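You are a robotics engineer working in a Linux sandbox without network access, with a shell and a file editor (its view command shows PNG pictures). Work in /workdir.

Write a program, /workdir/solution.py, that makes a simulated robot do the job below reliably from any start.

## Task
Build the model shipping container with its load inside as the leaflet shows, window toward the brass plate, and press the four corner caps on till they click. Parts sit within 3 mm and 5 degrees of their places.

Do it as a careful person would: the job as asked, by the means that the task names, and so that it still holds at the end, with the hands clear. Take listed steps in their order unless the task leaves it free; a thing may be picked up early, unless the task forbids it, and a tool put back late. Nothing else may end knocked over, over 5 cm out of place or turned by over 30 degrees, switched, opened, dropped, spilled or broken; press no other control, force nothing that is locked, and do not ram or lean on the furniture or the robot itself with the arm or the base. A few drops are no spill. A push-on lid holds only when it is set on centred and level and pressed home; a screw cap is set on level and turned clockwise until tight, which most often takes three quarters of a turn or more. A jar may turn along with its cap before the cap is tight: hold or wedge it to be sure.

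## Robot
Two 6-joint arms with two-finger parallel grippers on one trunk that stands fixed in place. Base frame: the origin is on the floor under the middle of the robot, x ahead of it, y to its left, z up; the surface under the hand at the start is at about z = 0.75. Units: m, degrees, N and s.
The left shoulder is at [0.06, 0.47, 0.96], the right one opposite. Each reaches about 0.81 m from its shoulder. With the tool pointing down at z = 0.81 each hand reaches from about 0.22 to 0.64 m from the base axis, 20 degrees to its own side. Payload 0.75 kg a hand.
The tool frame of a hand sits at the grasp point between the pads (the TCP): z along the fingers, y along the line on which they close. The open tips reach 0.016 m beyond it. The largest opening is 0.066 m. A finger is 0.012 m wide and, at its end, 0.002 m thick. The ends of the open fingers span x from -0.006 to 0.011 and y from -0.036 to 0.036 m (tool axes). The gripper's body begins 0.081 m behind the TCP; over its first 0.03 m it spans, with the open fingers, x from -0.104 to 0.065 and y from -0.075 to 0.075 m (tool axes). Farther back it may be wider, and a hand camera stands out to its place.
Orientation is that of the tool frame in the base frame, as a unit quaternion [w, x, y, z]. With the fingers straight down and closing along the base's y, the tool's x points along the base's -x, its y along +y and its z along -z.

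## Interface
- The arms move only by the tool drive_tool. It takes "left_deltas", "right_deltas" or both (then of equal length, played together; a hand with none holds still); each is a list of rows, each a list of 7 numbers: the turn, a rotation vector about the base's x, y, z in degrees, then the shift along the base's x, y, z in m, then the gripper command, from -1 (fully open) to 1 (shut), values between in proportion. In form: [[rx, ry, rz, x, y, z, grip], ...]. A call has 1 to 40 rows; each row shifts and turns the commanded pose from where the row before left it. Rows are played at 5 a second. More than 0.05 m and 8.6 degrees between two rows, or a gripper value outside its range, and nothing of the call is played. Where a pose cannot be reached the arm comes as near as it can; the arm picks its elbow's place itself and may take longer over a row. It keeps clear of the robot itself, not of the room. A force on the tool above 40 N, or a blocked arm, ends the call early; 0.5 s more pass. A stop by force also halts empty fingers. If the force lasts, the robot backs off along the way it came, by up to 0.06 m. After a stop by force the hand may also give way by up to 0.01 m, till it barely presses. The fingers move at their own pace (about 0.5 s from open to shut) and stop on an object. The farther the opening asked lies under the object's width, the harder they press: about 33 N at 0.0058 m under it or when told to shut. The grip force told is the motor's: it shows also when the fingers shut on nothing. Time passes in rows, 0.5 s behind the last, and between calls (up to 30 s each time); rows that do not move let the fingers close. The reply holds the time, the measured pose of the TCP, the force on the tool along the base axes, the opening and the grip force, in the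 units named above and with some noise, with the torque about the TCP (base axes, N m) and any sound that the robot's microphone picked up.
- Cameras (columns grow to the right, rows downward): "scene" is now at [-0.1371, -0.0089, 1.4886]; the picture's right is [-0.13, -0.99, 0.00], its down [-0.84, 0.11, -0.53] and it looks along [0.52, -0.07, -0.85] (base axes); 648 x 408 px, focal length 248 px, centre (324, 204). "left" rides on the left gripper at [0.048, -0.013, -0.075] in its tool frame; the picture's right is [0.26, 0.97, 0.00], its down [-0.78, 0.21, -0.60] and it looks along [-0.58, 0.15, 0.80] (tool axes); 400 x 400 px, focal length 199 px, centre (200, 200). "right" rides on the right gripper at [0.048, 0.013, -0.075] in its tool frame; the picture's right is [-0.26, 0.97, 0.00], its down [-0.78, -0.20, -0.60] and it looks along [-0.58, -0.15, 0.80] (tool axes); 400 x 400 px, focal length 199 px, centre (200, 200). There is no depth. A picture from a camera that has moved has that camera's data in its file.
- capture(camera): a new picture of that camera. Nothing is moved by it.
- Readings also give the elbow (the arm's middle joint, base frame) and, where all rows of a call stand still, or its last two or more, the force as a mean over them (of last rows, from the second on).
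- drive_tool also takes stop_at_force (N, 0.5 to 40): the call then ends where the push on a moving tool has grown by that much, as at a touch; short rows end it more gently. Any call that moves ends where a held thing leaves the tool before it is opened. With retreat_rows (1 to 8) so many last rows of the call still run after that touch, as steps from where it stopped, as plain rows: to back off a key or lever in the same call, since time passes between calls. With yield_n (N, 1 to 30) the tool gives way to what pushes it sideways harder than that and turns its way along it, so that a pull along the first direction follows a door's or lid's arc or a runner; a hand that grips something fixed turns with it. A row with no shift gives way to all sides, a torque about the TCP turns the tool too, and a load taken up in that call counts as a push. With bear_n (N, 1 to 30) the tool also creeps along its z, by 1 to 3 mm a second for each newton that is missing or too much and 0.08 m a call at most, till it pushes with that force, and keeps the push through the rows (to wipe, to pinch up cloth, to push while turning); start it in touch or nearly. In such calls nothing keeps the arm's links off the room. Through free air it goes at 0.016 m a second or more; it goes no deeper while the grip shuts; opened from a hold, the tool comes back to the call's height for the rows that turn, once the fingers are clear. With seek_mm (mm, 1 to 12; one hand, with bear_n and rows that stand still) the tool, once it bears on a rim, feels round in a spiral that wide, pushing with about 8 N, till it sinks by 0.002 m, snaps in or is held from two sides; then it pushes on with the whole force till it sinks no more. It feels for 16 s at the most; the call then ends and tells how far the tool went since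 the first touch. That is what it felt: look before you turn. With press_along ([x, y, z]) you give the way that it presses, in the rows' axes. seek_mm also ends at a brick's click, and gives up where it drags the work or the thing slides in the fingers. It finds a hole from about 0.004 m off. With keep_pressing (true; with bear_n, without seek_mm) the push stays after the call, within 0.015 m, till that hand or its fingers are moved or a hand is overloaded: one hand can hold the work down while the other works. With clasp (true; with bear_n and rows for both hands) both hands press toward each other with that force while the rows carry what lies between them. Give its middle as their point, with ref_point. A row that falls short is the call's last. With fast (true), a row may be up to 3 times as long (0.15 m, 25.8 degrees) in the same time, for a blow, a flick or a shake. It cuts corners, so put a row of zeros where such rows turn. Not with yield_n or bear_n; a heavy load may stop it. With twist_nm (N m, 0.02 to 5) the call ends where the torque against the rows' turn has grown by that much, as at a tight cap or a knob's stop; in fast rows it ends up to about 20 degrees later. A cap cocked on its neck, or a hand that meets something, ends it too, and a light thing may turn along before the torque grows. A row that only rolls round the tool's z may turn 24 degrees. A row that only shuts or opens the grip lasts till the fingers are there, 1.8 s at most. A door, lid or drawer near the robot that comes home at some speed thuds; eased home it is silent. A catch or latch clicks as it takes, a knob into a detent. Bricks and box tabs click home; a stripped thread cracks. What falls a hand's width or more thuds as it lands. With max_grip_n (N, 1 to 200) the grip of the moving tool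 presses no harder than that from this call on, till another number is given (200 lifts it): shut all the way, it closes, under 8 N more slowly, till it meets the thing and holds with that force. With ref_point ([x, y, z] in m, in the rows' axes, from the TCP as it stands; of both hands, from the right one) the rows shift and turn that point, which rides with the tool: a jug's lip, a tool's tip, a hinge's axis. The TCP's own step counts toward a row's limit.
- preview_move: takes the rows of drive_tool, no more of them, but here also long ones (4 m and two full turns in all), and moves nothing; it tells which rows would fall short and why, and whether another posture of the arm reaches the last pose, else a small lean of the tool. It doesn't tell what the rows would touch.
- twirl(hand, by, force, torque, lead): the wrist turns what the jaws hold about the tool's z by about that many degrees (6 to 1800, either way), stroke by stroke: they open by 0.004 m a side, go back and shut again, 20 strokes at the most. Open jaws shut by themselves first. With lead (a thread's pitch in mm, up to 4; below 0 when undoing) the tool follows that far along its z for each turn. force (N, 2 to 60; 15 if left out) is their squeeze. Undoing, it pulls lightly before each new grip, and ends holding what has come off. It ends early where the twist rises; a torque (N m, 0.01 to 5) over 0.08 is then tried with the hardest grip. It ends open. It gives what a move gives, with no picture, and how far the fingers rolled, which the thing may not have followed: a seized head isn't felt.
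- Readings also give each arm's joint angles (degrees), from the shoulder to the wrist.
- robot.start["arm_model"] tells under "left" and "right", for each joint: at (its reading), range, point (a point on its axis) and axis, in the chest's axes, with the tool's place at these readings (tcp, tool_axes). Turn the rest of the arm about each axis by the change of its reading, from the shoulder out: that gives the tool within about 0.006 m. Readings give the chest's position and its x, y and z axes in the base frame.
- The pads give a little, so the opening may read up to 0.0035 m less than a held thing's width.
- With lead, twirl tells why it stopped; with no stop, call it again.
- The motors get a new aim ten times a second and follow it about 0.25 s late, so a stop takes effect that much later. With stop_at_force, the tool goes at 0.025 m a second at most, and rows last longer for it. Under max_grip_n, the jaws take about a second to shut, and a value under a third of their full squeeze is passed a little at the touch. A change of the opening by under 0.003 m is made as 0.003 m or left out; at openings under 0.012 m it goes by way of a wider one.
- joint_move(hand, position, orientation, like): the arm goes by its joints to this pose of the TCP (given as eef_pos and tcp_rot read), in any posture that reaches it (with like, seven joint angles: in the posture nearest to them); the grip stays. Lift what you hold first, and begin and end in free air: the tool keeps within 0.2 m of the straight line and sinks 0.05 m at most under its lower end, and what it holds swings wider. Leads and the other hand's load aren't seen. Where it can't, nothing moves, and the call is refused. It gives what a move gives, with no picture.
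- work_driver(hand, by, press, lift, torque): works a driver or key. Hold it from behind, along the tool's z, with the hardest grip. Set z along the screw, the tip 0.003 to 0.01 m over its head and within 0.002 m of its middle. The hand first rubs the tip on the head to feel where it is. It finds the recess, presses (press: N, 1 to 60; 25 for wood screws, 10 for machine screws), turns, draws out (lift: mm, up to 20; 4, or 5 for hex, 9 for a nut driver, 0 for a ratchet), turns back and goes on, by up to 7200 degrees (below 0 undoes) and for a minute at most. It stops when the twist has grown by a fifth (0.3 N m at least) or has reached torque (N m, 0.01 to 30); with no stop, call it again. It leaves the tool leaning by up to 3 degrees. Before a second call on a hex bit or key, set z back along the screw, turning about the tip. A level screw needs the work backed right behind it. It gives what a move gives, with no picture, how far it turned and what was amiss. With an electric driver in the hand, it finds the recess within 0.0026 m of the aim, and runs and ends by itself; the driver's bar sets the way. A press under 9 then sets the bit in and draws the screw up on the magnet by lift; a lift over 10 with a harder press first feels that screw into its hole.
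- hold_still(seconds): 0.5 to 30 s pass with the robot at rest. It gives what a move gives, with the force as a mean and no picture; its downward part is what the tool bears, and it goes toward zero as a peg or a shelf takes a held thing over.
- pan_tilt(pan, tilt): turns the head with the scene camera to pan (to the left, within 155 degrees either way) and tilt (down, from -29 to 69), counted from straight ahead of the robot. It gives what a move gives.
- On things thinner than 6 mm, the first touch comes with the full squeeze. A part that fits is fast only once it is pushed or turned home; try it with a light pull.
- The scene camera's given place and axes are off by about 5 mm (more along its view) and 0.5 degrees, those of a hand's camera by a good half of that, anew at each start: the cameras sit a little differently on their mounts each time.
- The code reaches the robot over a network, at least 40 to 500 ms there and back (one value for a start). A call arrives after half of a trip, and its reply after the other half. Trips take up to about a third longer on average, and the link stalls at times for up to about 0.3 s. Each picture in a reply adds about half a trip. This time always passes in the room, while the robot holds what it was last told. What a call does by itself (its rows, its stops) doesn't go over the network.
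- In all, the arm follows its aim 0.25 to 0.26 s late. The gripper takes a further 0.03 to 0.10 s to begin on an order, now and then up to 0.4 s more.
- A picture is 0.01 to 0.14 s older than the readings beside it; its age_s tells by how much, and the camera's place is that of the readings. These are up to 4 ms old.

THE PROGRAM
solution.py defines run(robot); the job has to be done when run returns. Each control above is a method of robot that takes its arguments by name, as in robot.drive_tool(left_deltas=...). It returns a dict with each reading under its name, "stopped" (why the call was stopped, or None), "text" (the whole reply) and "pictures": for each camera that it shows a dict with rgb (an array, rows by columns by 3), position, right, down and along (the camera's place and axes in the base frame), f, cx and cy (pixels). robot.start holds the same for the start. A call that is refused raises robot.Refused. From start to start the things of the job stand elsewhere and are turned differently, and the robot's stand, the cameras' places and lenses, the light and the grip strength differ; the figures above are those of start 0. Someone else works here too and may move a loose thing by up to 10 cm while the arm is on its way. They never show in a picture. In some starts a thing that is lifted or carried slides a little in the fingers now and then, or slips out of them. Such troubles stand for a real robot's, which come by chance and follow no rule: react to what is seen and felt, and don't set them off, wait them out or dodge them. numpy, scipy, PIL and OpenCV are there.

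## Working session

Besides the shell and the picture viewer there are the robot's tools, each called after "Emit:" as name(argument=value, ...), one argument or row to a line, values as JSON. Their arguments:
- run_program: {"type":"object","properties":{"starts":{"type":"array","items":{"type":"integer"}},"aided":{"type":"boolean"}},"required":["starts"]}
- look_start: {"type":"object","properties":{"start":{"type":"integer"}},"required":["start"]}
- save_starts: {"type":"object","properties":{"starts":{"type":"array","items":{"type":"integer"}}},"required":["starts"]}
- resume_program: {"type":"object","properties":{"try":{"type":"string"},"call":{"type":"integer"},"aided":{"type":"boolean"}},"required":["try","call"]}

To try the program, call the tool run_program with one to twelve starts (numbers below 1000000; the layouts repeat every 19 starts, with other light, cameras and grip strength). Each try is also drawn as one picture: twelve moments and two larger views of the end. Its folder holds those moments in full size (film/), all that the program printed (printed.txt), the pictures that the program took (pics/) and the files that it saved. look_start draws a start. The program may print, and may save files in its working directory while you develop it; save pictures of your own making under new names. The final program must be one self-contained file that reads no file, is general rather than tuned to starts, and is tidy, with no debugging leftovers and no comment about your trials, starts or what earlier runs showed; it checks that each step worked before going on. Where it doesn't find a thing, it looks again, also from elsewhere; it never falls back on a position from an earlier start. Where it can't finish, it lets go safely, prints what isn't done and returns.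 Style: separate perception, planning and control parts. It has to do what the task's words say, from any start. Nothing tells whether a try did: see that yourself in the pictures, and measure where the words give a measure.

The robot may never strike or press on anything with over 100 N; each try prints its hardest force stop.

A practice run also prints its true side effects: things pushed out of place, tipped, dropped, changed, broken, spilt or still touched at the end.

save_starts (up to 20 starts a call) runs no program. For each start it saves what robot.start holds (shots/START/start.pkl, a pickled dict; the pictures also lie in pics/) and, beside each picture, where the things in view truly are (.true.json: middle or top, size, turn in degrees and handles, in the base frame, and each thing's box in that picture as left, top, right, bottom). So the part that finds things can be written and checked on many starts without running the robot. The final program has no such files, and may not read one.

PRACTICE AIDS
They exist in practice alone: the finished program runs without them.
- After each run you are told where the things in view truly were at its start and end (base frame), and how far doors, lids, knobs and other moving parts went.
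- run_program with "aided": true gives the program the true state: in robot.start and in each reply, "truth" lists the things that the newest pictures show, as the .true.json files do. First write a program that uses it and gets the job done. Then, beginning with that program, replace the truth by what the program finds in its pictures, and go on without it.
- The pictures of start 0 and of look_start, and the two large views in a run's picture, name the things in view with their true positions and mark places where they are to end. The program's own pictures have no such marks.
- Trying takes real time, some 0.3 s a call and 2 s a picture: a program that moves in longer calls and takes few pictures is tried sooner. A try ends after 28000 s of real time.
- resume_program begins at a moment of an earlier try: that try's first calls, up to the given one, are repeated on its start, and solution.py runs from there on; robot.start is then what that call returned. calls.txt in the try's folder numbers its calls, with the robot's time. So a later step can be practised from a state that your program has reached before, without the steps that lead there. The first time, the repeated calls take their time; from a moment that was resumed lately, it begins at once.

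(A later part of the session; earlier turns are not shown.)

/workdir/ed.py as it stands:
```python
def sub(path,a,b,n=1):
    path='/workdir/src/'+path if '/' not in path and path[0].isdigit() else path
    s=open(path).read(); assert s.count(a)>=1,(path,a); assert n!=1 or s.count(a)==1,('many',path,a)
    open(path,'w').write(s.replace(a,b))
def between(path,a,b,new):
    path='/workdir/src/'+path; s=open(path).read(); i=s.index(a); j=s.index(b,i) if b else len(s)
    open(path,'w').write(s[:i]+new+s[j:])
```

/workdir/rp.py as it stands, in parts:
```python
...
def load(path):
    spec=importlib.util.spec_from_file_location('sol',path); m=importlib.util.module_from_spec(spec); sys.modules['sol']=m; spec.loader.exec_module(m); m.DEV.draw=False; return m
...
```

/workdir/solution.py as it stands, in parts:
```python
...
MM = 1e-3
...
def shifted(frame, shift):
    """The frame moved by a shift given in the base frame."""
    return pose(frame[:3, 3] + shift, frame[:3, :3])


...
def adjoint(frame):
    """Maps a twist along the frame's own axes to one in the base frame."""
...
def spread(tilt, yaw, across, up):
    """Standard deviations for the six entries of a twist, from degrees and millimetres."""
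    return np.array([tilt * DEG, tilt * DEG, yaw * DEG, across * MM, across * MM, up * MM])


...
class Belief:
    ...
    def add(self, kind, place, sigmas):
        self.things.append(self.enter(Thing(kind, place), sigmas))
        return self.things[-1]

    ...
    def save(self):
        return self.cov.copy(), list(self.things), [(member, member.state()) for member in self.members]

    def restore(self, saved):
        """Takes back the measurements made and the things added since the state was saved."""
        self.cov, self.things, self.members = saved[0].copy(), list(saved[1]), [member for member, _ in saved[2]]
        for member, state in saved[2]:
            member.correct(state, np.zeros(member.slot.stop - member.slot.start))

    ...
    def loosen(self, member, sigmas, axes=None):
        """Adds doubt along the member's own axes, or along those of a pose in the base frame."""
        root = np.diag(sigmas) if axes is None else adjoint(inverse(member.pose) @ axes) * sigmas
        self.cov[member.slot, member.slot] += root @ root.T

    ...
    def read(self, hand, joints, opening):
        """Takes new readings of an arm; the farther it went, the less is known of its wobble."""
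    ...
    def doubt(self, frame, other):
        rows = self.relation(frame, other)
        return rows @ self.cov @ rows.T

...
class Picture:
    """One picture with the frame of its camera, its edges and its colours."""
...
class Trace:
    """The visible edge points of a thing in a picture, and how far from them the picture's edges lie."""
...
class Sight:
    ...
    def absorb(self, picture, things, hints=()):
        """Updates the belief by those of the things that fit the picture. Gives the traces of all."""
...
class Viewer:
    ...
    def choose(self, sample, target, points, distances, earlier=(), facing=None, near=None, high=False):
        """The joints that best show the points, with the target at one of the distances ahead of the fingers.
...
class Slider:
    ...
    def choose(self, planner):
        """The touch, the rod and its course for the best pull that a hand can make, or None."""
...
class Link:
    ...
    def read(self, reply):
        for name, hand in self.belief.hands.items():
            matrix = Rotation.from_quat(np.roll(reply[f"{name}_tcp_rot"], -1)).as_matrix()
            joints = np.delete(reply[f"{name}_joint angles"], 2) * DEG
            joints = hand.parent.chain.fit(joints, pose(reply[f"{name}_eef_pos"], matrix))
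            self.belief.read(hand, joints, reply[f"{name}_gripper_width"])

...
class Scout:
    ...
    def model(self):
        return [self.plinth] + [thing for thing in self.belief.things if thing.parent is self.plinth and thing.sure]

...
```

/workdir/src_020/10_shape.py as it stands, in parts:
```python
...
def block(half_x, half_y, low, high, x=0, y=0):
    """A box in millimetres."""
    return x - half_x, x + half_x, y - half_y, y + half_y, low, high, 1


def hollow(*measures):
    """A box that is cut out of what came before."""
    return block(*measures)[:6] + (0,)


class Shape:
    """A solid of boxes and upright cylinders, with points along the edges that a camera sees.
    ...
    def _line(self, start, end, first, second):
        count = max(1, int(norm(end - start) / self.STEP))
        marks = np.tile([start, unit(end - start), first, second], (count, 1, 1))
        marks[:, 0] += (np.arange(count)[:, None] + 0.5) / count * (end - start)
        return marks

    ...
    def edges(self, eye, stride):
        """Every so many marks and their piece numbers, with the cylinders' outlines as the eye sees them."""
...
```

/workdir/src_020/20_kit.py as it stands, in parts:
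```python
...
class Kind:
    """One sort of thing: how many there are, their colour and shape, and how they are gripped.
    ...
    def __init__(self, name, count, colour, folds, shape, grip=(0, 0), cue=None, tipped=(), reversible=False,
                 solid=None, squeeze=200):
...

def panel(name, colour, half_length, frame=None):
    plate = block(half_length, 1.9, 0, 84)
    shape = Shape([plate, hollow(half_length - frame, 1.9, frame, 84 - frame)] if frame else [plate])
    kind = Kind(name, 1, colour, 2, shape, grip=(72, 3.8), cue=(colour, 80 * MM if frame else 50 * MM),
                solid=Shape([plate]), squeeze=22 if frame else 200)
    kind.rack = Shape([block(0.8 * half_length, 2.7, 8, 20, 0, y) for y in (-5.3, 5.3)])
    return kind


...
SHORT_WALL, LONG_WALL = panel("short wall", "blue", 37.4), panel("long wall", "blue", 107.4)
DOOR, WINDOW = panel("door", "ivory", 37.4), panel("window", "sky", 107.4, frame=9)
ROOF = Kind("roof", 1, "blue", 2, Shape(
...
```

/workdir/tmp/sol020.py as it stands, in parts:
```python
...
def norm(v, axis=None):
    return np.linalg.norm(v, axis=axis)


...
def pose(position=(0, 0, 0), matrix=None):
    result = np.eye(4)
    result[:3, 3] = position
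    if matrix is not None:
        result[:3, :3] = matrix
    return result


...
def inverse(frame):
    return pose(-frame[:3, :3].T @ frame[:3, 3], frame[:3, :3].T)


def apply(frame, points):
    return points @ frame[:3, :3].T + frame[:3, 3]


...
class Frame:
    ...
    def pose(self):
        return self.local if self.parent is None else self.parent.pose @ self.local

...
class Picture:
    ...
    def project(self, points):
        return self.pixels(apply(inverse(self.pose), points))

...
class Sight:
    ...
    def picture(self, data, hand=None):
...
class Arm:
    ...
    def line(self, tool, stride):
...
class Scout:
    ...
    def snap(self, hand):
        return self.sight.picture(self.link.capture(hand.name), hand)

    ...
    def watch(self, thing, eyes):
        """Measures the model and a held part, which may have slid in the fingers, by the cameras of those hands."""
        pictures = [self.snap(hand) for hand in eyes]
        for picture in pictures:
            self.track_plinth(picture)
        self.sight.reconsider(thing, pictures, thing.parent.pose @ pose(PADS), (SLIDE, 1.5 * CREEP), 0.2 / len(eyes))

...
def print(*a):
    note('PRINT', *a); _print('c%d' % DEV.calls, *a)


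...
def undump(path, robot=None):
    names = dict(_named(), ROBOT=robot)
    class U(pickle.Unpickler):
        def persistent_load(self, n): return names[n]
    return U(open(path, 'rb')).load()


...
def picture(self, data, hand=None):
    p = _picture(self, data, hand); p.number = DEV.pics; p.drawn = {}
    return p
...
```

View /workdir/tmp/a.png

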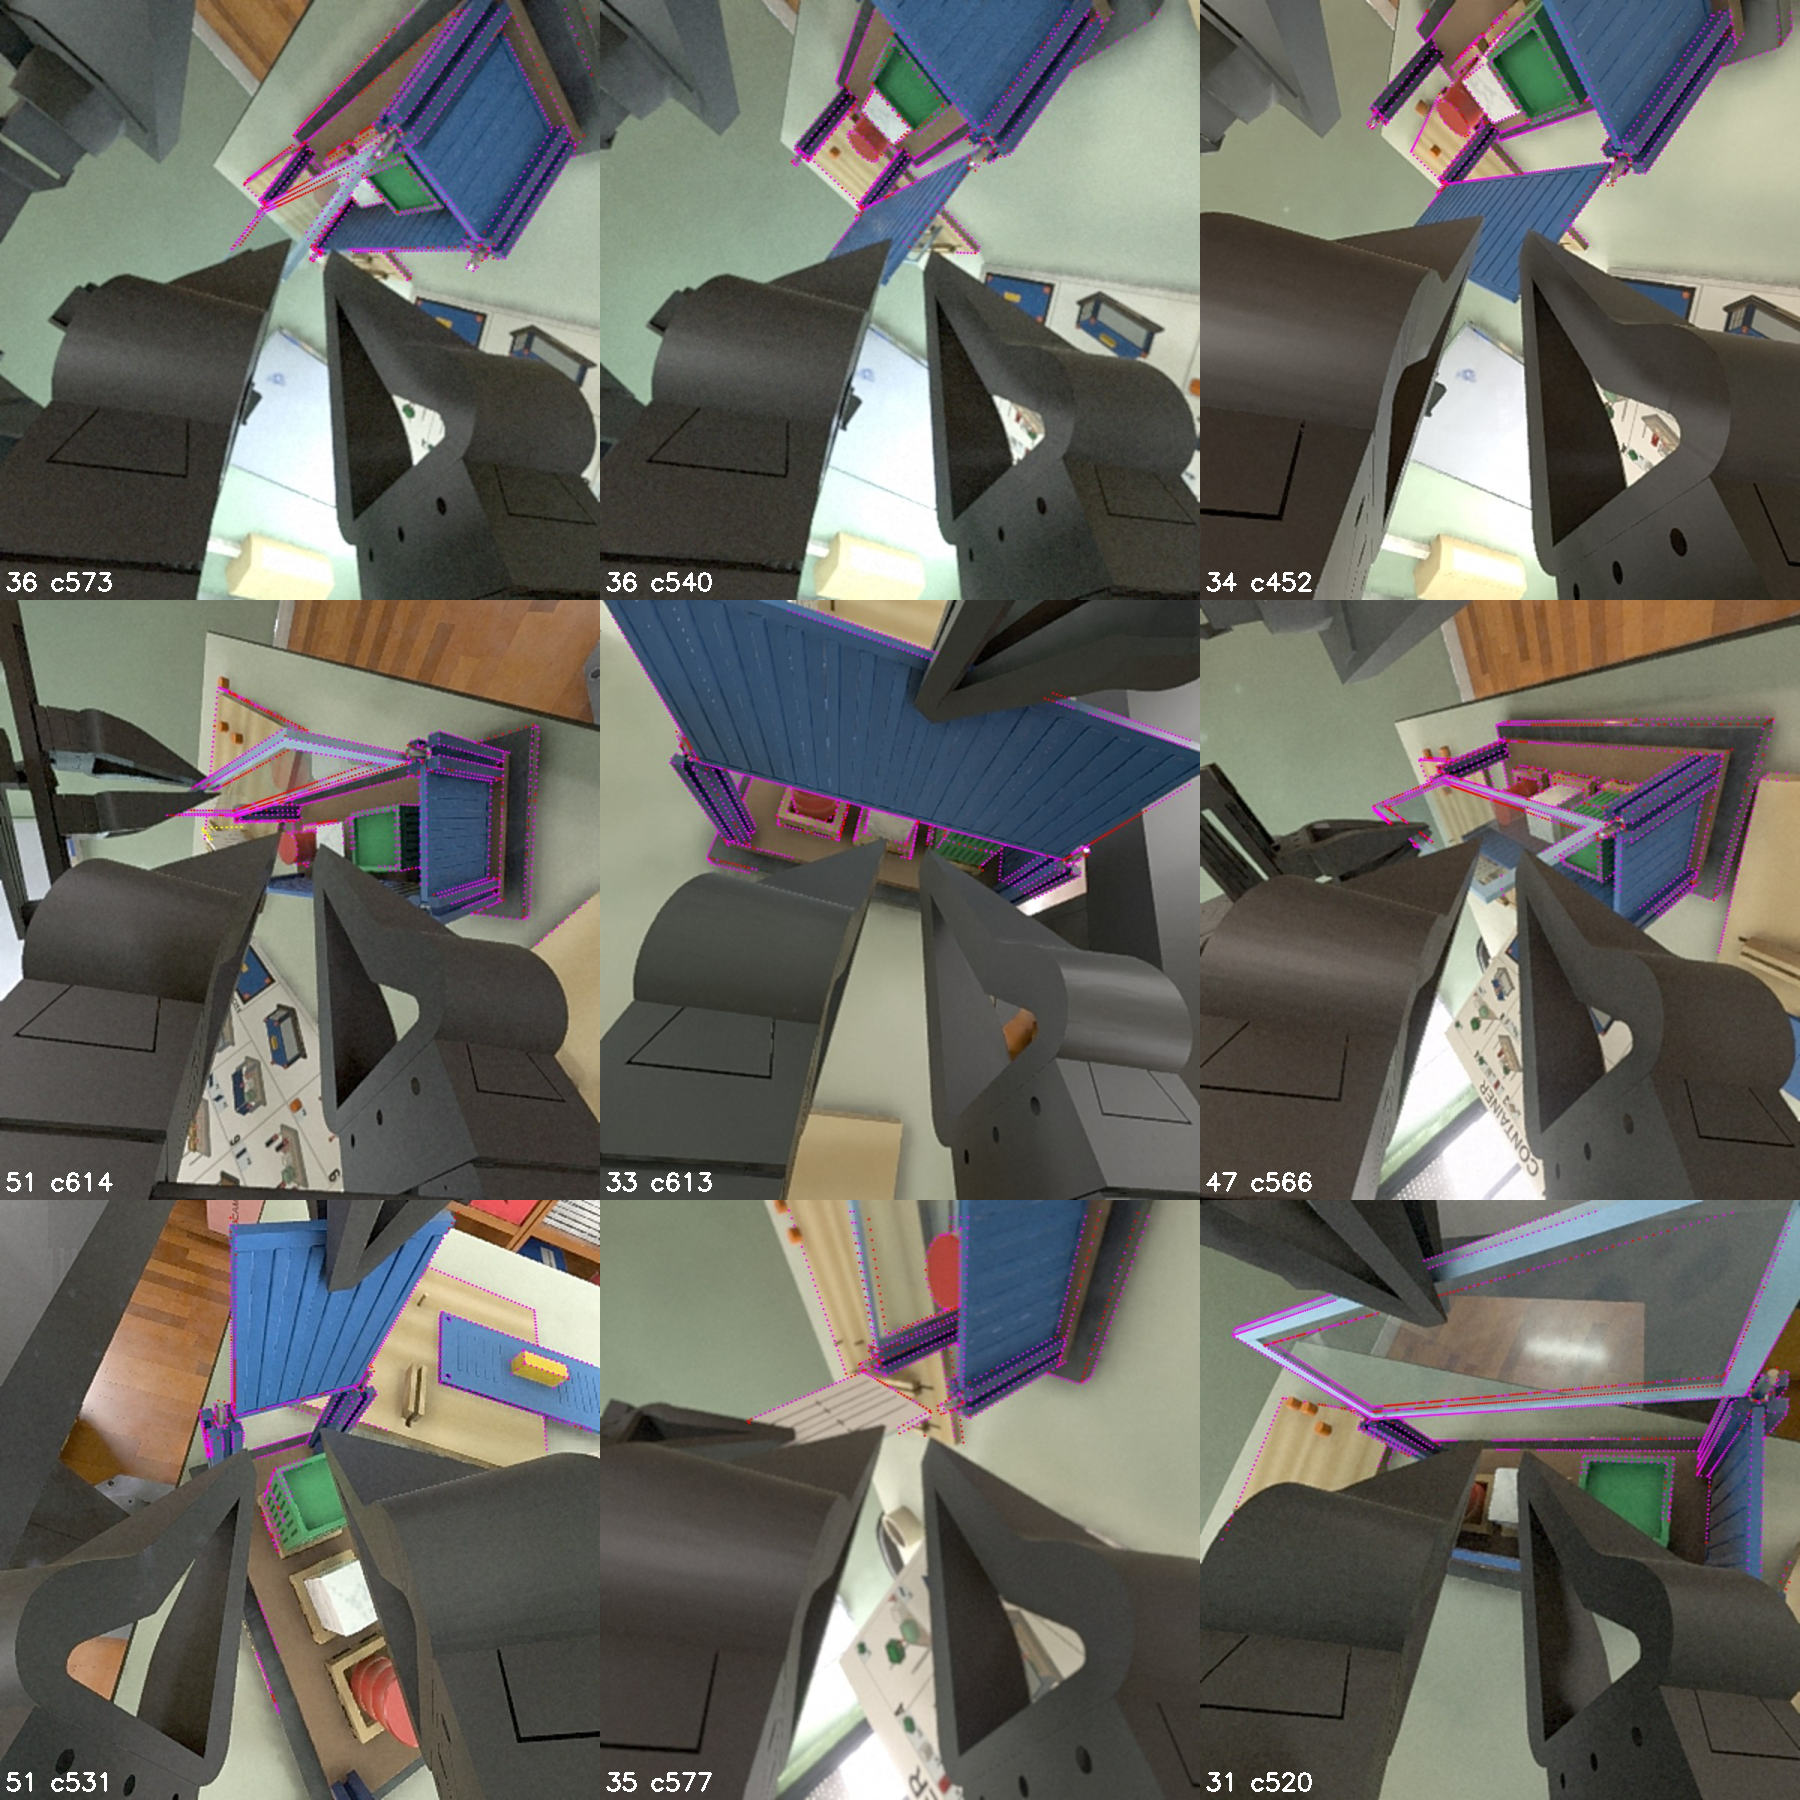

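```bash
cd /workdir && cat > tmp/h4.py <<'E'
import sys,re,glob; sys.path.insert(0,'/workdir')
from rp import *
m=load('/workdir/tmp/sol020.py')
out={}
for f in sorted(glob.glob('/workdir/tmp/w/*.pkl')):
    job,thing,eyes=m.undump(f); S=job.scout
    if thing.kind not in (m.DOOR,m.WINDOW): continue
    p=S.sight.picture(job.link.lenses[eyes[1].name],eyes[1])
    eye=m.apply(m.inverse(thing.pose),p.pose[:3,3]); d=eye-thing.shape.middle
    out.setdefault(thing.kind.name,{}).setdefault(f[-11:-9],[]).append((abs(d[1])/np.linalg.norm(d)**2,f))
ims=[]
for name,k in ('window',3),('door',4):
    best=sorted([v[min(1,len(v)-1)] for v in out[name].values()])[::-1][:k]; row=[]
    for s,f in best:
        job,thing,eyes=m.undump(f); S=job.scout
        S.snap=lambda h: S.sight.picture(job.link.lenses[h.name],h)
        S.watch(thing,eyes); p=S.snap(eyes[1]); eye=m.apply(m.inverse(thing.pose),p.pose[:3,3]); H=thing.shape.high[0]*1e3+10
        xs=np.arange(-H,H,.2); zs=np.arange(94,-10,-.2); XX,ZZ=np.meshgrid(xs,zs)
        pts=np.dstack([XX,XX*0+1.9*np.sign(eye[1]),ZZ])*1e-3
        px=p.project(m.apply(thing.pose,pts)).astype(np.float32)
        im=cv2.remap(p.rgb,px,None,cv2.INTER_CUBIC)[...,::-1]; im=(255*(im/255.)**.7).astype(np.uint8).copy()
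        for x in range(-110,111,10): cv2.line(im,(int((x+H)*5),0),(int((x+H)*5),20 if x else 35),(0,0,255),1)
        for z in range(0,91,10): cv2.line(im,(0,int((94-z)*5)),(20,int((94-z)*5)),(0,0,255),1)
        print(f,s,eye); row.append(im)
    ims.append(np.vstack(row) if name=='window' else np.vstack([np.hstack(row[:2]),np.hstack(row[2:])]))
h=max(i.shape[0] for i in ims); cv2.imwrite('/workdir/tmp/a.png',np.hstack([np.pad(i,((0,h-i.shape[0]),(0,0),(0,0))) for i in ims]))
E
python3 tmp/h4.py; cat src/10_shape.py
```

```text
/workdir/tmp/w/020_start44_0612.pkl 4.733835941719315 [-0.06  0.1   0.13]
/workdir/tmp/w/020_start35_0553.pkl 4.714684916086498 [-0.06  0.19  0.07]
/workdir/tmp/w/020_start31_0520.pkl 3.7946814552363337 [-0.08  0.08  0.14]
/workdir/tmp/w/020_start31_0545.pkl 5.667381224186678 [-0.06  0.15  0.06]
/workdir/tmp/w/020_start37_0708.pkl 4.816553855094182 [0.04 0.19 0.07]
/workdir/tmp/w/020_start36_0601.pkl 4.74258645410742 [-0.01  0.21  0.07]
/workdir/tmp/w/020_start34_0523.pkl 3.895251121132771 [-0.04  0.13  0.16]


# ======================================================================================
# Geometry: shapes
# ======================================================================================

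def block(half_x, half_y, low, high, x=0, y=0):
    """A box in millimetres."""
    return x - half_x, x + half_x, y - half_y, y + half_y, low, high, 1


def hollow(*measures):
    """A box that is cut out of what came before."""
    return block(*measures)[:6] + (0,)


class Shape:
    """A solid of boxes and upright cylinders, with points along the edges that a camera sees.

    Each row of `marks` holds a point, its edge's direction and the normals of the two faces there.
    """

    STEP = 1.5 * MM
    PIECE = 40 * MM

    def __init__(self, blocks=(), cylinders=(), holes=()):
        self.cylinders = np.array(cylinders, float).reshape(-1, 5) * MM
        self.boxes, chains = np.zeros((0, 2, 3)), []
        if len(blocks):
            grid, cells = self._cells(np.array(blocks, float))
            self.boxes = self._boxes(grid, cells) * MM
            chains = [self._line(*crease) for crease in self._creases(grid, cells)]
        for x, y, radius, low, high in self.cylinders:
            chains += [self._ring(x, y, radius, low, -Z), self._ring(x, y, radius, high, Z)]
        for x, y, radius, z in np.array(holes, float).reshape(-1, 4) * MM:
            chains.append(self._ring(x, y, radius, z, Z if z > 0 else -Z))
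        self.marks = np.vstack(chains)
        self.order = np.concatenate([np.arange(len(chain)) - len(chain) // 2 for chain in chains])
        pieces, first = [], 0
        for chain in chains:
            count = 4 if np.ptp(chain[:, 1], axis=0).any() else int(np.ceil(len(chain) * self.STEP / self.PIECE))
            pieces.append(first + np.arange(len(chain)) * count // len(chain))
            first += count
        self.pieces = np.concatenate(pieces)
        self.low, self.high = self.marks[:, 0].min(0), self.marks[:, 0].max(0)
        self.middle, self.radius = (self.low + self.high) / 2, norm(self.high - self.low) / 2
        self.corners = np.array(list(itertools.product(*zip(self.low, self.high))))

    @staticmethod
    def _cells(blocks):
        grid = [np.unique(blocks[:, 2 * a:2 * a + 2].round(5)) for a in range(3)]
        cells = np.zeros([len(g) + 1 for g in grid], int)
        for row in blocks:
            spans = [np.searchsorted(grid[a], row[2 * a:2 * a + 2].round(5)) + 1 for a in range(3)]
            cells[tuple(slice(*span) for span in spans)] = row[6]
        return grid, cells

    @staticmethod
    def _boxes(grid, cells):
        left, boxes = cells > 0, []
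        for low in np.argwhere(left):
            if left[tuple(low)]:
                high = low + 1
                for axis in (2, 1, 0):
                    step = np.eye(3, dtype=int)[axis]
                    while left[tuple(map(slice, low, high + step))].all():
                        high = high + step
                left[tuple(map(slice, low, high))] = False
                boxes.append([[grid[a][end[a] - 1] for a in range(3)] for end in (low, high)])
        return np.array(boxes)

    @staticmethod
    def _creases(grid, cells):
        """The ends of each outer edge, and the normals of its two faces."""
        for a, b, c in ((0, 1, 2), (1, 2, 0), (2, 0, 1)):
            view = cells.transpose(b, c, a)
            outward = [(np.eye(3)[b] * u, np.eye(3)[c] * v) for u in (1, -1) for v in (1, -1)]
            for i, j in np.ndindex(len(grid[b]), len(grid[c])):
                around = view[i:i + 2, j:j + 2].reshape(4, -1)
                steps = np.diff((around.sum(0) == 1).astype(int))
                for start, end in zip(np.flatnonzero(steps > 0), np.flatnonzero(steps < 0)):
                    ends = np.zeros((2, 3))
                    ends[:, a], ends[:, b], ends[:, c] = grid[a][[start, end]], grid[b][i], grid[c][j]
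                    yield (*(ends * MM), *outward[around[:, start + 1].argmax()])

    def _line(self, start, end, first, second):
        count = max(1, int(norm(end - start) / self.STEP))
        marks = np.tile([start, unit(end - start), first, second], (count, 1, 1))
        marks[:, 0] += (np.arange(count)[:, None] + 0.5) / count * (end - start)
        return marks

    def _ring(self, x, y, radius, z, face):
        angles = np.linspace(0, 2 * np.pi, max(12, int(2 * np.pi * radius / self.STEP)), endpoint=False)
        out = np.c_[np.cos(angles), np.sin(angles), 0 * angles]
        return np.stack([(x, y, z) + radius * out, np.cross(Z, out), out, 0 * out + face], 1)

    def _flank(self, cylinder, angle, spread=0.0):
        x, y, radius, low, high = cylinder
        foot = (x, y, 0) + radius * rot(Z * angle)[:, 0]
        return self._line(foot + Z * low, foot + Z * high, *[rot(Z * (angle + d))[:, 0] for d in (-spread, spread)])

    def edges(self, eye, stride):
        """Every so many marks and their piece numbers, with the cylinders' outlines as the eye sees them."""
        keep = self.order % stride == 0
        marks, pieces = [self.marks[keep]], [self.pieces[keep]]
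        for cylinder in self.cylinders:
            dx, dy = eye[:2] - cylinder[:2]
            if np.hypot(dx, dy) > 1.2 * cylinder[2]:
                for sign in (-1, 1):
                    angle = np.arctan2(dy, dx) + sign * np.arccos(cylinder[2] / np.hypot(dx, dy))
                    marks.append(self._flank(cylinder, angle)[stride // 2::stride])
                    pieces.append(np.full(len(marks[-1]), self.pieces[-1] + len(marks)))
        return np.vstack(marks), np.concatenate(pieces)

    def sketch(self, count):
        """About so many marks for any view, and which of them show only as part of the outline."""
        flanks = [self._flank(cylinder, angle, 18 * DEG)
                  for cylinder in self.cylinders for angle in np.arange(10) * 36 * DEG]
        marks = np.vstack([self.marks] + flanks)
        chosen = np.unique((np.arange(count) + 0.5) * len(marks) // count).astype(int)
        return marks[chosen], chosen >= len(self.marks)

    def filling(self, count, depth):
        """So many points spread through the solid, at least that deep in it."""
        spread = (np.arange(1, 200 * count)[:, None] * [0.8191725, 0.6710436, 0.5497005]) % 1
        points = self.low + spread * (self.high - self.low)
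        return points[self.distance(points) < -depth][:count]

    def hides(self, eye, points, margin=0.0):
        """Whether the solid, grown by the margin, lies between the eye and each point."""
        rays = points - eye
        rays[np.abs(rays) < 1e-12] = 1e-12
        least = 0.05 * MM / norm(rays, 1)[:, None]
        hidden = np.zeros(len(points), bool)
        if len(self.boxes):
            enter, leave = 0.0, 1.0
            for a in range(3):
                first = (self.boxes[:, 0, a] - margin - eye[a]) / rays[:, a:a + 1]
                second = (self.boxes[:, 1, a] + margin - eye[a]) / rays[:, a:a + 1]
                enter = np.maximum(enter, np.minimum(first, second))
                leave = np.minimum(leave, np.maximum(first, second))
            hidden |= (leave - enter > least).any(1)
        for x, y, radius, low, high in self.cylinders:
            start = eye[:2] - (x, y)
            a, b = (rays[:, :2] ** 2).sum(1), rays[:, :2] @ start
            root = np.sqrt(np.maximum(b * b - a * (start @ start - (radius + margin - 0.02 * MM) ** 2), 0))
            first, second = (low - margin - eye[2]) / rays[:, 2], (high + margin - eye[2]) / rays[:, 2]
            enter = np.maximum(np.maximum((-b - root) / a, np.minimum(first, second)), 0)
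            leave = np.minimum(np.minimum((-b + root) / a, np.maximum(first, second)), 1)
            hidden |= leave - enter > least[:, 0]
        return hidden

    def distance(self, points):
        """How far each point is from the solid; below zero inside."""
        result = np.full(len(points), np.inf)
        if len(self.boxes):
            out = np.maximum(self.boxes[:, 0] - points[:, None], points[:, None] - self.boxes[:, 1])
            result = (norm(np.maximum(out, 0), 2) + np.minimum(out.max(2), 0)).min(1)
        for x, y, radius, low, high in self.cylinders:
            side = np.hypot(points[:, 0] - x, points[:, 1] - y) - radius
            end = np.maximum(low - points[:, 2], points[:, 2] - high)
            inside = np.minimum(np.maximum(side, end), 0)
            result = np.minimum(result, np.hypot(np.maximum(side, 0), np.maximum(end, 0)) + inside)
        return result
```

View /workdir/tmp/a.png

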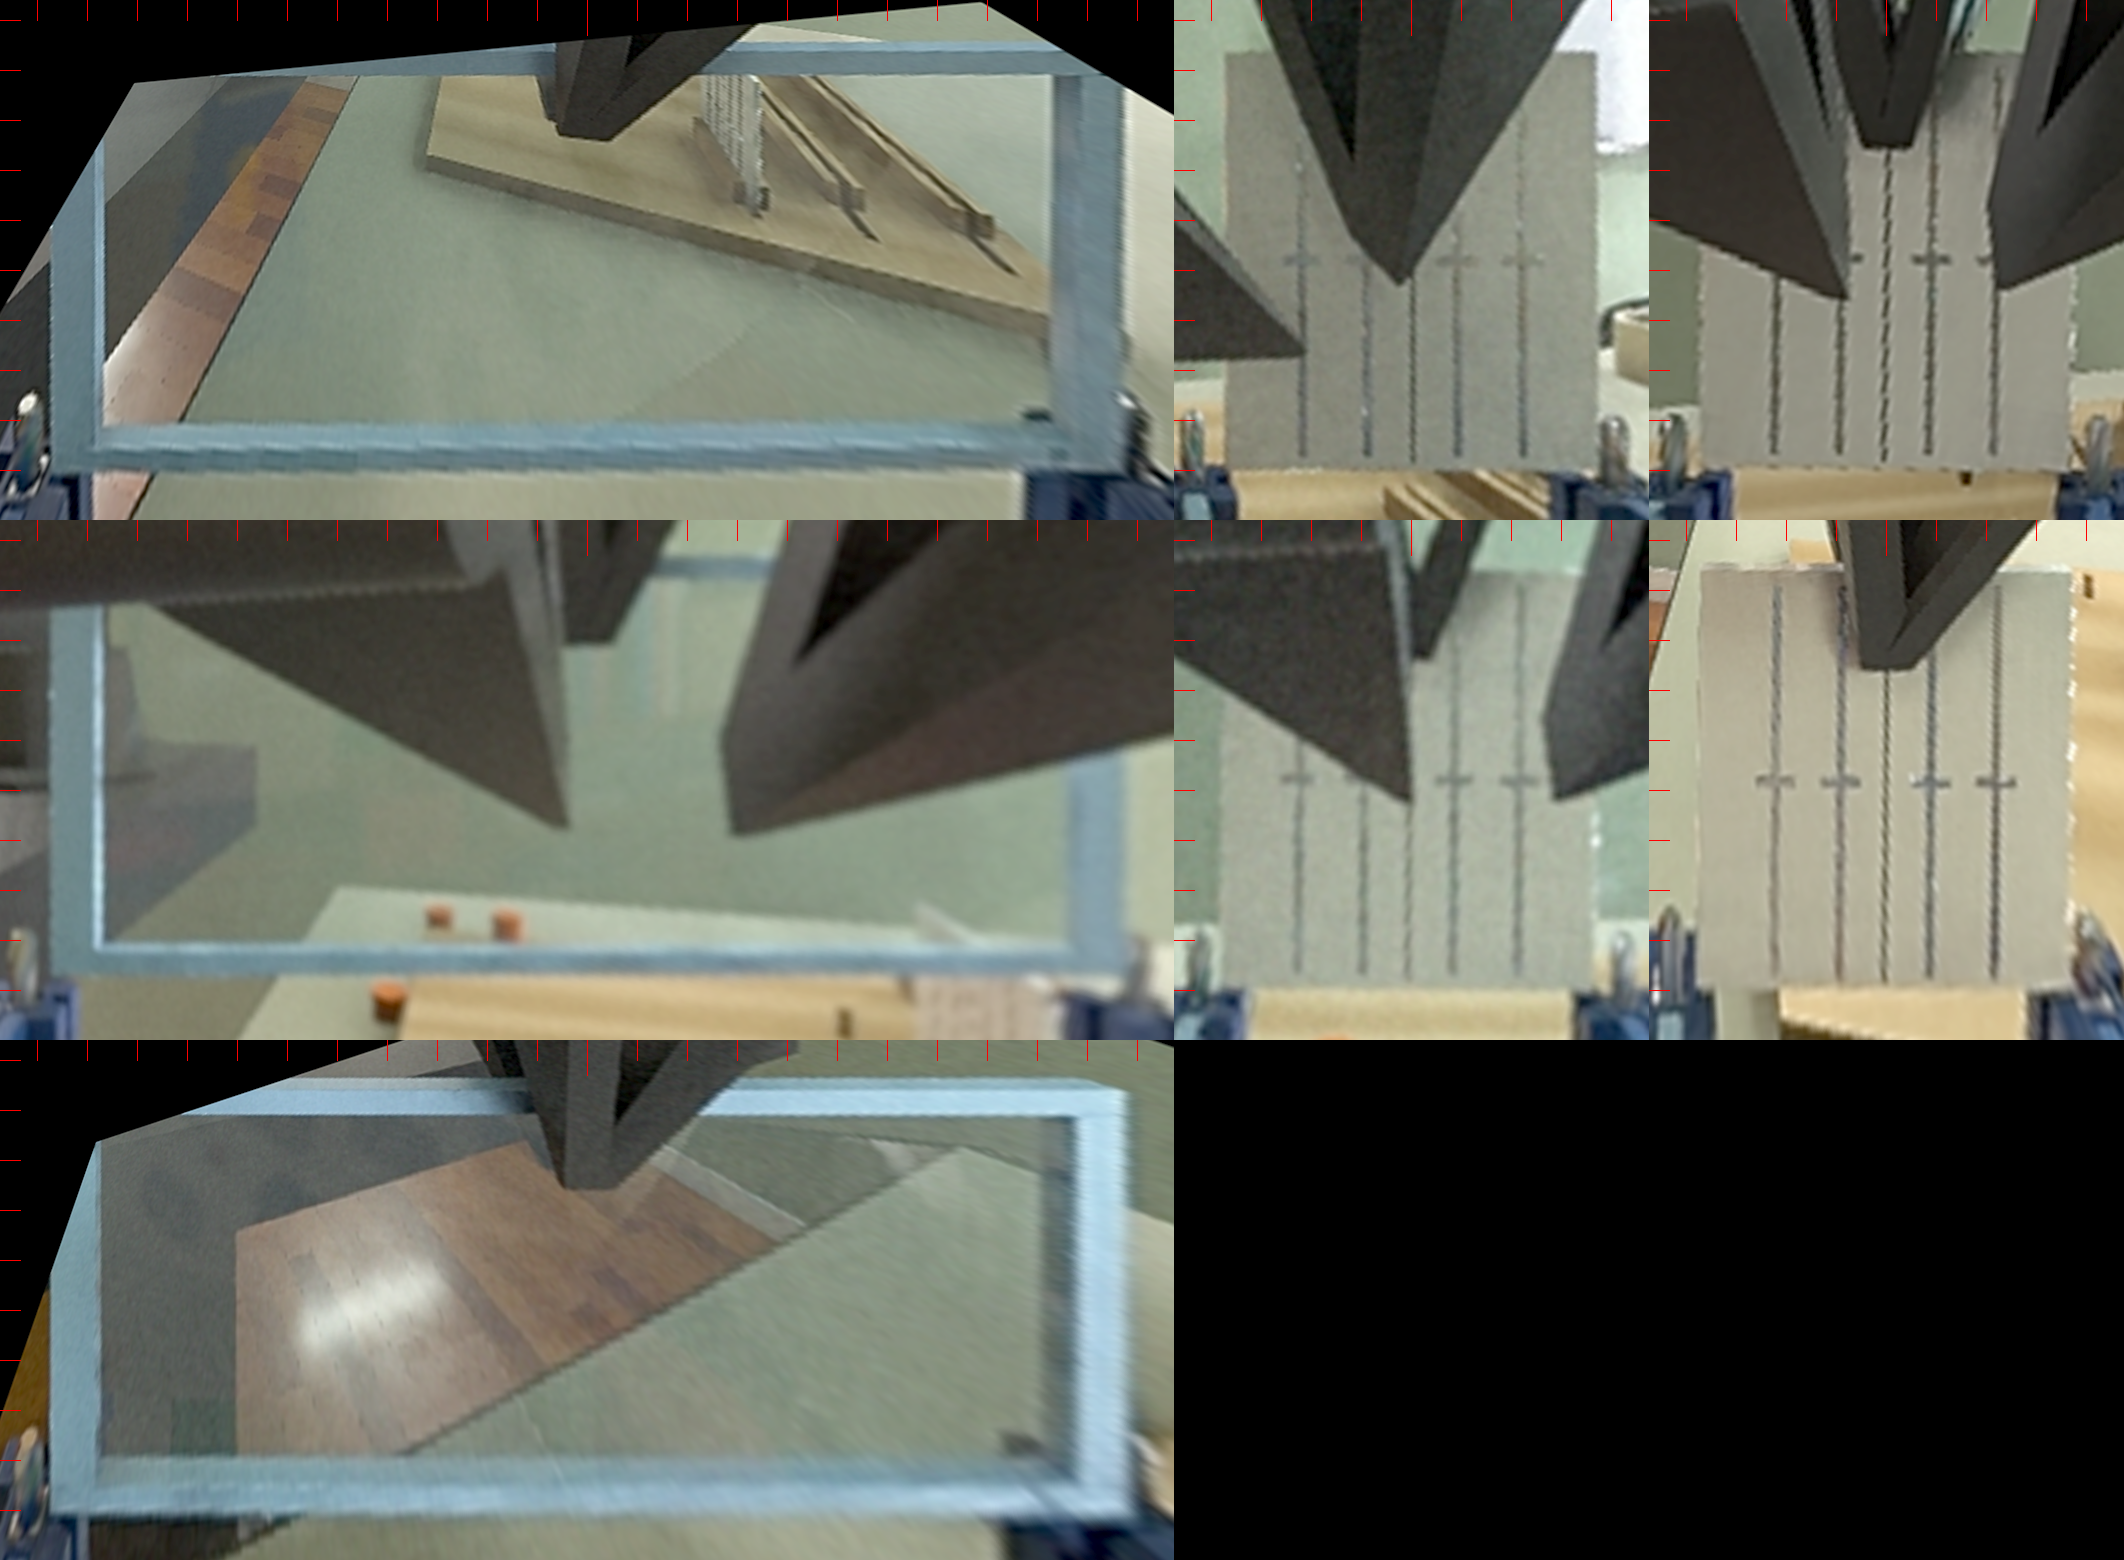

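```bash
cd /workdir && cat ed.py build.sh && python3 - <<'E'
from ed import *
sub('10_shape.py','''    Each row of `marks` holds a point, its edge's direction and the normals of the two faces there.
''','''    Each row of `marks` holds a point, its edge's direction and the normals of the two faces there.
    Holes (x, y, radius, z) and upright stripes (x, y, low, high) only add edges.
''')
sub('10_shape.py','def __init__(self, blocks=(), cylinders=(), holes=()):','def __init__(self, blocks=(), cylinders=(), holes=(), stripes=()):')
sub('10_shape.py','''        self.marks = np.vstack(chains)
''','''        for x, y, low, high in np.array(stripes, float).reshape(-1, 4) * MM:
            chains.append(self._line(np.array([x, y, low]), np.array([x, y, high]), *[Y * np.sign(y)] * 2))
        self.marks = np.vstack(chains)
''')
between('20_kit.py','def panel(','    kind.rack','''def panel(name, colour, half_length, glazed=False, bars=()):
    plate = block(half_length, 1.9, 0, 84)
    shape = Shape([plate] + [hollow(half_length - 9, 1.9, 4.5, 79.5)] * glazed,
                  stripes=[(x + side, y, 8, 38) for x in bars for side in (-0.9, 0.9) for y in (-1.9, 1.9)])
    kind = Kind(name, 1, colour, 2, shape, grip=(72, 3.8), cue=(colour, 82 * MM if glazed else 50 * MM),
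                solid=Shape([plate]), squeeze=22 if glazed else 200)
''')
sub('20_kit.py','''DOOR, WINDOW = panel("door", "ivory", 37.4), panel("window", "sky", 107.4, frame=9)''','''DOOR, WINDOW = panel("door", "ivory", 37.4, bars=(-22, -9, 9, 22)), panel("window", "sky", 107.4, glazed=True)''')
E
bash build.sh dev; sed -n 44,56p src/20_kit.py
cat > tmp/h5.py <<'E'
"""predicted doubt for lookout choices"""
import sys,re,glob; sys.path.insert(0,'/workdir')
from rp import *
m=load('/workdir/solution.py'); MM=1e-3; Z=m.Z
m.Trace.match=lambda self,reach:(np.zeros(len(self.points)),np.ones(len(self.points))*.8)
def wishes(thing,mode):
    marks=thing.shape.marks[:,0]; points=m.apply(m.shifted(thing.pose,-8*MM*Z),marks); H=thing.shape.high[0]; n=thing.pose[:3,1]
    corner=(marks[:,2]<8*MM)&(np.abs(marks[:,0])>H-15*MM)
    if mode==0: chosen,facing=corner,None
    if mode==1: chosen,facing=corner,[n]
    if mode==2: chosen,facing=(np.abs(marks[:,0])>H-9.5*MM),[n]
    if mode==3: chosen,facing=corner,[3*n]
    if mode==4: chosen,facing=(np.abs(marks[:,0])>H-20*MM)&(marks[:,2]<45*MM),[2*n]
    points=points[chosen][::chosen.sum()//40+1]
    return points,facing
seen=set(); res={}
for f in sorted(glob.glob('/workdir/tmp/w/*.pkl')):
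    job,thing,eyes=m.undump(f); B=job.belief; S=job.scout
    if (f[-11:-9],thing.kind.name) in seen or int(f[-11:-9])%2!=int(sys.argv[1]): continue
    seen.add((f[-11:-9],thing.kind.name)); h,o=eyes; saved=B.save(); j0=o.parent.joints; out='%s %-10s'%(f[-11:-4],thing.kind.name)
    for mode in range(5):
        B.restore(saved); B.read(o,job.arms[o].home,o.opening)
        points,facing=wishes(thing,mode)
        j=S.viewer.choose(m.Picture(job.link.lenses[o.name],o.camera,o),points.mean(0),points,(0.09,0.13,0.17,0.22,0.28,0.35),facing=facing)
        B.read(o,j,o.opening); B.loosen(thing,m.SLIDE*(0,1,0,1,0,1),h.pose@m.pose(m.PADS)); B.loosen(S.plinth,m.spread(0,.3,.7,0))
        for e in eyes:
            p=S.sight.picture(job.link.lenses[e.name],e); S.sight.absorb(p,S.model()+[thing])
        D=B.doubt(thing,S.plinth); H=thing.shape.high[0]; sd=[]
        for s in -1,1:
            A=m.adjoint(m.pose((-s*H,0,0))); sd.append(np.sqrt(np.diag(A@D@A.T))[3:]*1e3)
        sd=np.max(sd,0); eye=m.apply(m.inverse(thing.pose),o.camera.pose[:3,3])
        out+=' | %4.0f %4.0f %3.0f: %.2f %.2f %.2f'%(*(eye*1e3),*sd)
    print(out,flush=True)
E
for p in 0 1; do python3 tmp/h5.py $p > tmp/h5_$p.txt 2>&1 & done; wait; sort -k2,2 tmp/h5_?.txt
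```

```text
def sub(path,a,b,n=1):
    path='/workdir/src/'+path if '/' not in path and path[0].isdigit() else path
    s=open(path).read(); assert s.count(a)>=1,(path,a); assert n!=1 or s.count(a)==1,('many',path,a)
    open(path,'w').write(s.replace(a,b))
def between(path,a,b,new):
    path='/workdir/src/'+path; s=open(path).read(); i=s.index(a); j=s.index(b,i) if b else len(s)
    open(path,'w').write(s[:i]+new+s[j:])
#!/bin/bash
# build.sh        -> lib.py (for offline work);  build.sh dev -> solution.py with recorder;  build.sh final -> clean solution.py
cd /workdir; cat src/[0-9]*.py > lib.py
if [ "$1" = dev ]; then cat lib.py dev_tail.py > solution.py; fi
if [ "$1" = final ]; then cp lib.py solution.py; fi
    shape = Shape([plate] + [hollow(half_length - 9, 1.9, 4.5, 79.5)] * glazed,
                  stripes=[(x + side, y, 8, 38) for x in bars for side in (-0.9, 0.9) for y in (-1.9, 1.9)])
    kind = Kind(name, 1, colour, 2, shape, grip=(72, 3.8), cue=(colour, 82 * MM if glazed else 50 * MM),
                solid=Shape([plate]), squeeze=22 if glazed else 200)
    kind.rack = Shape([block(0.8 * half_length, 2.7, 8, 20, 0, y) for y in (-5.3, 5.3)])
    return kind


PLINTH = Kind("plinth", 1, "plinth", 2, Shape(
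    [block(134.6, 65.5, 0.5, 12.7), block(121.9, 51.9, 12.7, 22.7)]
    + [hollow(25.8, 25.8, 17.7, 22.7, x, 0) for x in (-64, 0, 64)]
    + [block(2.85, 2.85, 22.7, 107.4, x, y) for x, y in RODS],
    [(x, y, 2.8, 107.4, 121.5) for x, y in RODS]), cue=("plinth", 18 * MM))
31_0541 door       |  -54  154  49: 0.20 0.24 0.23 |  -54  154  49: 0.20 0.24 0.23 |  -56  154  82: 0.18 0.24 0.23 |  -54  154  49: 0.20 0.24 0.23 |   45  199  76: 0.16 0.25 0.26
34_0515 door       |  -41  130 151: 0.13 0.21 0.23 |  -46  191  64: 0.16 0.25 0.26 |  -20  195  98: 0.16 0.24 0.24 |  -46  191  64: 0.16 0.25 0.26 |  -45  191  81: 0.14 0.24 0.24
35_0577 door       |  157   92  94: 0.17 0.16 0.25 |   79  182 144: 0.17 0.20 0.35 |   77  182 177: 0.17 0.20 0.33 |   79  182 144: 0.17 0.20 0.35 |   80  182 162: 0.17 0.20 0.34
36_0595 door       |   -6  207  60: 0.16 0.25 0.26 |   -6  207  60: 0.16 0.25 0.26 |   -9  207  93: 0.15 0.25 0.27 |   -6  207  60: 0.16 0.25 0.26 |   -5  207  78: 0.15 0.25 0.27
37_0700 door       |   45  192  60: 0.15 0.26 0.23 |   45  192  60: 0.15 0.26 0.23 |  -55  147  86: 0.15 0.22 0.18 |   45  192  60: 0.15 0.26 0.23 |   46  192  78: 0.14 0.26 0.23
38_0554 door       |  -14  134 162: 0.14 0.23 0.24 |  -10  205  60: 0.16 0.27 0.27 |  -13  205  93: 0.16 0.27 0.28 |  -10  205  60: 0.16 0.27 0.27 |   -9  205  78: 0.16 0.27 0.27
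40_0569 door       |  132  119 115: 0.34 0.30 0.41 |   26  203  61: 0.19 0.33 0.28 |   23  203  94: 0.18 0.30 0.23 |   26  203  61: 0.19 0.33 0.28 |   -9  166  64: 0.15 0.31 0.24
44_0634 door       |   89  180 143: 0.19 0.23 0.34 |   56  191 146: 0.16 0.23 0.30 |   30  187 115: 0.14 0.22 0.25 |   56  191 146: 0.16 0.23 0.30 |   57  191 163: 0.16 0.23 0.35
48_0609 door       |  -22  135 158: 0.16 0.22 0.23 |  -13  203  60: 0.20 0.26 0.27 |  -15  203  93: 0.18 0.25 0.24 |  -13  203  60: 0.20 0.26 0.27 |  -12  203  78: 0.18 0.26 0.27
51_0708 door       |   69   86 132: 0.18 0.21 0.41 |   72  190  72: 0.17 0.23 0.25 |  -11  167  86: 0.15 0.22 0.19 |   72  190  72: 0.17 0.23 0.25 |  -39  204  78: 0.16 0.23 0.26
31_0471 long wall  | -224   92  75: 0.41 0.28 0.52 | -132 -143 159: 0.33 0.34 0.53 | -173 -126 176: 0.33 0.29 0.43 | -132 -143 159: 0.33 0.34 0.53 | -165  100  91: 0.21 0.26 0.31
33_0597 long wall  |    9  107 132: 0.24 0.24 0.32 |  -22  205  60: 0.18 0.31 0.28 |  -31  205  93: 0.17 0.29 0.28 |  -22  205  60: 0.18 0.31 0.28 |  -16  205  76: 0.18 0.29 0.28
34_0446 long wall  | -217  -80  90: 0.53 0.32 0.68 |  -91 -176 146: 0.20 0.32 0.44 | -108 -135 151: 0.13 0.27 0.38 |  -91 -176 146: 0.20 0.32 0.44 |  -85 -176 162: 0.21 0.32 0.44
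35_0505 long wall  |  -47  125 153: 0.18 0.28 0.29 |  -58  188  61: 0.16 0.29 0.27 |  -66  188  94: 0.15 0.28 0.29 |  -58  188  61: 0.16 0.29 0.27 |  -52  188  77: 0.15 0.29 0.28
36_0532 long wall  | -238  -42  89: 1.29 0.36 0.96 | -129 -161  65: 0.24 0.35 0.26 | -138 -166 179: 0.30 0.33 0.42 | -129 -161  65: 0.24 0.35 0.26 | -122 -161  81: 0.25 0.35 0.28
37_0585 long wall  | -164   98  77: 0.22 0.27 0.29 | -164   98  77: 0.22 0.27 0.29 | -172 -117 176: 0.37 0.28 0.58 | -164   98  77: 0.22 0.27 0.29 | -188 -134  94: 0.33 0.28 0.37
38_0490 long wall  | -208  -79 209: 0.56 0.29 0.85 | -155 -142 142: 0.28 0.32 0.47 | -133 -165 180: 0.29 0.33 0.42 | -155 -142 142: 0.28 0.32 0.47 | -149 -142 158: 0.26 0.31 0.47
40_0481 long wall  |   19  105 131: 0.25 0.26 0.35 |  -10  205  59: 0.19 0.31 0.25 |  -19  205  92: 0.18 0.30 0.26 |  -10  205  59: 0.19 0.31 0.25 |   -4  205  75: 0.18 0.30 0.26
44_0563 long wall  |  -72  118 151: 0.15 0.24 0.28 |  -82  180  64: 0.14 0.31 0.27 |  -90  180  97: 0.16 0.28 0.29 |  -82  180  64: 0.14 0.31 0.27 |  -75  180  80: 0.16 0.30 0.27
47_0523 long wall  | -212  -84 112: 0.48 0.31 0.52 | -140 -150  58: 0.21 0.33 0.28 | -148 -150  91: 0.20 0.26 0.28 | -140 -150  58: 0.21 0.33 0.28 | -107 -169  79: 0.16 0.33 0.27
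48_0478 long wall  | -117   54 108: 0.10 0.19 0.21 |  -94  132  53: 0.23 0.30 0.21 | -132 -165 178: 0.29 0.31 0.42 |  -94  132  53: 0.23 0.30 0.21 | -134  147  77: 0.18 0.29 0.31
51_0554 long wall  | -151   39 147: 0.32 0.22 0.56 | -162  129  64: 0.29 0.32 0.37 | -146  113 154: 0.23 0.25 0.47 | -162  129  64: 0.29 0.32 0.37 | -156  130  80: 0.25 0.30 0.34
31_0428 short wall |  -85 -123  75: 0.16 0.25 0.20 |  -32 -159  46: 0.17 0.28 0.22 |   -1 -146 179: 0.18 0.27 0.29 |  -32 -159  46: 0.17 0.28 0.22 |  -65 -190  75: 0.19 0.28 0.23
33_0553 short wall | -116  -56 110: 0.17 0.15 0.17 | -139 -151  57: 0.22 0.26 0.23 |  -74 -120 190: 0.19 0.24 0.26 | -139 -151  57: 0.22 0.26 0.23 | -137 -151  72: 0.22 0.25 0.24
34_0413 short wall |   57 -106 117: 0.15 0.23 0.19 |   22 -203  59: 0.19 0.26 0.23 |  -11 -200 105: 0.15 0.25 0.21 |   22 -203  59: 0.19 0.26 0.23 |   -6 -200  87: 0.16 0.26 0.29
35_0457 short wall |  -79  -79 119: 0.16 0.19 0.19 |  -99 -173  60: 0.21 0.25 0.21 | -114 -104  97: 0.17 0.20 0.21 |  -99 -173  60: 0.21 0.25 0.21 | -121 -154  80: 0.21 0.25 0.24
36_0486 short wall |   49 -116 108: 0.14 0.21 0.19 |  -22 -200  61: 0.17 0.24 0.22 |  -52 -190 106: 0.14 0.22 0.21 |  -22 -200  61: 0.17 0.24 0.22 |  -47 -190  89: 0.14 0.23 0.27
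37_0548 short wall |  -88 -125  77: 0.16 0.23 0.20 |  -34 -162  48: 0.17 0.26 0.21 |   42 -191 115: 0.16 0.27 0.26 |  -34 -162  48: 0.17 0.26 0.21 |   47 -191  98: 0.16 0.27 0.24
38_0452 short wall |  -49 -141  77: 0.16 0.26 0.21 |  -16 -200  63: 0.18 0.29 0.22 |  -46 -192 107: 0.14 0.27 0.23 |  -16 -200  63: 0.18 0.29 0.22 |  -41 -192  90: 0.14 0.28 0.29
40_0449 short wall | -144  -63 130: 0.20 0.16 0.21 | -121 -154  66: 0.20 0.25 0.22 | -114  161  99: 0.18 0.24 0.22 | -121 -154  66: 0.20 0.25 0.22 |  -77  170 175: 0.20 0.26 0.42
44_0519 short wall |  -63  -90 123: 0.18 0.20 0.20 |  -76 -187  57: 0.23 0.25 0.25 |  -26 -137 186: 0.19 0.22 0.26 |  -76 -187  57: 0.23 0.25 0.25 |  -74 -187  73: 0.21 0.25 0.24
47_0498 short wall |   59 -117 111: 0.15 0.20 0.18 |   -3 -208  59: 0.18 0.24 0.24 |  -32 -162  91: 0.14 0.22 0.18 |   -3 -208  59: 0.18 0.24 0.24 |  -31 -201  88: 0.16 0.23 0.28
48_0443 short wall |  -56 -176  94: 0.19 0.27 0.22 |  -12 -198  62: 0.18 0.29 0.22 |  -42 -190 106: 0.14 0.28 0.23 |  -12 -198  62: 0.18 0.29 0.22 |  -37 -190  89: 0.17 0.29 0.28
51_0526 short wall |  -66  -82 125: 0.18 0.23 0.43 |  -14 -189  84: 0.17 0.26 0.22 |  -17 -189 117: 0.16 0.26 0.26 |   10 -197  66: 0.17 0.27 0.27 |  -12 -189 100: 0.16 0.26 0.22
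31_0512 window     |  -82   82 126: 0.11 0.18 0.24 | -101  181  58: 0.12 0.27 0.25 | -109  181  98: 0.10 0.25 0.17 | -101  181  58: 0.12 0.27 0.25 | -102  181  74: 0.12 0.27 0.25
34_0475 window     | -223  -81  90: 0.52 0.31 0.67 |  -97 -177 147: 0.20 0.31 0.39 | -130 -159 104: 0.16 0.27 0.28 | -146  134  72: 0.51 0.27 0.29 |  -97 -177 162: 0.18 0.31 0.42
35_0545 window     |  -31  156  49: 0.24 0.24 0.17 |  -31  156  49: 0.24 0.24 0.17 |  -71  188 102: 0.13 0.21 0.24 |  -31  156  49: 0.24 0.24 0.17 |  -64  188  78: 0.13 0.22 0.24
36_0570 window     | -226  -65 116: 0.56 0.25 0.47 | -166 -141 142: 0.23 0.27 0.53 | -168 -140  99: 0.19 0.25 0.29 | -166 -141 142: 0.23 0.27 0.53 | -136 -166 163: 0.22 0.30 0.40
37_0653 window     | -224   93  78: 0.35 0.22 0.46 | -171   97  78: 0.21 0.23 0.21 | -174 -113 105: 0.21 0.24 0.32 | -171   97  78: 0.21 0.23 0.21 | -141 -135 173: 0.23 0.28 0.40
38_0524 window     | -121   56 113: 0.08 0.15 0.21 | -121  168  68: 0.14 0.28 0.21 | -155  150 100: 0.17 0.25 0.26 | -121  168  68: 0.14 0.28 0.21 | -148  149  76: 0.17 0.27 0.27
40_0522 window     |  -22  133 164: 0.15 0.20 0.24 |  -17  205  59: 0.16 0.25 0.24 |  -25  205  99: 0.15 0.24 0.20 |  -17  205  59: 0.16 0.25 0.24 |  -18  205  75: 0.15 0.25 0.23
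44_0608 window     |  -62   96 121: 0.13 0.20 0.30 |  -88  180  65: 0.11 0.26 0.25 |  -95  180 104: 0.13 0.23 0.26 |  -88  180  65: 0.11 0.26 0.25 |  -88  180  80: 0.11 0.25 0.26
47_0563 window     | -218  -83 113: 0.43 0.25 0.38 | -120 -174 144: 0.18 0.29 0.34 | -154 -150  98: 0.16 0.24 0.27 | -120 -174 144: 0.18 0.29 0.34 | -121 -174 160: 0.18 0.28 0.34
48_0524 window     | -124   54 108: 0.08 0.16 0.21 | -122  164  70: 0.16 0.27 0.21 | -155  147 101: 0.17 0.26 0.26 | -122  164  70: 0.16 0.27 0.21 | -148  147  77: 0.16 0.27 0.27
51_0606 window     | -179   36 124: 0.31 0.16 0.37 | -198  155  80: 0.29 0.28 0.39 | -176  129 105: 0.22 0.25 0.24 | -198  155  80: 0.29 0.28 0.39 | -198  155  95: 0.27 0.27 0.38
```

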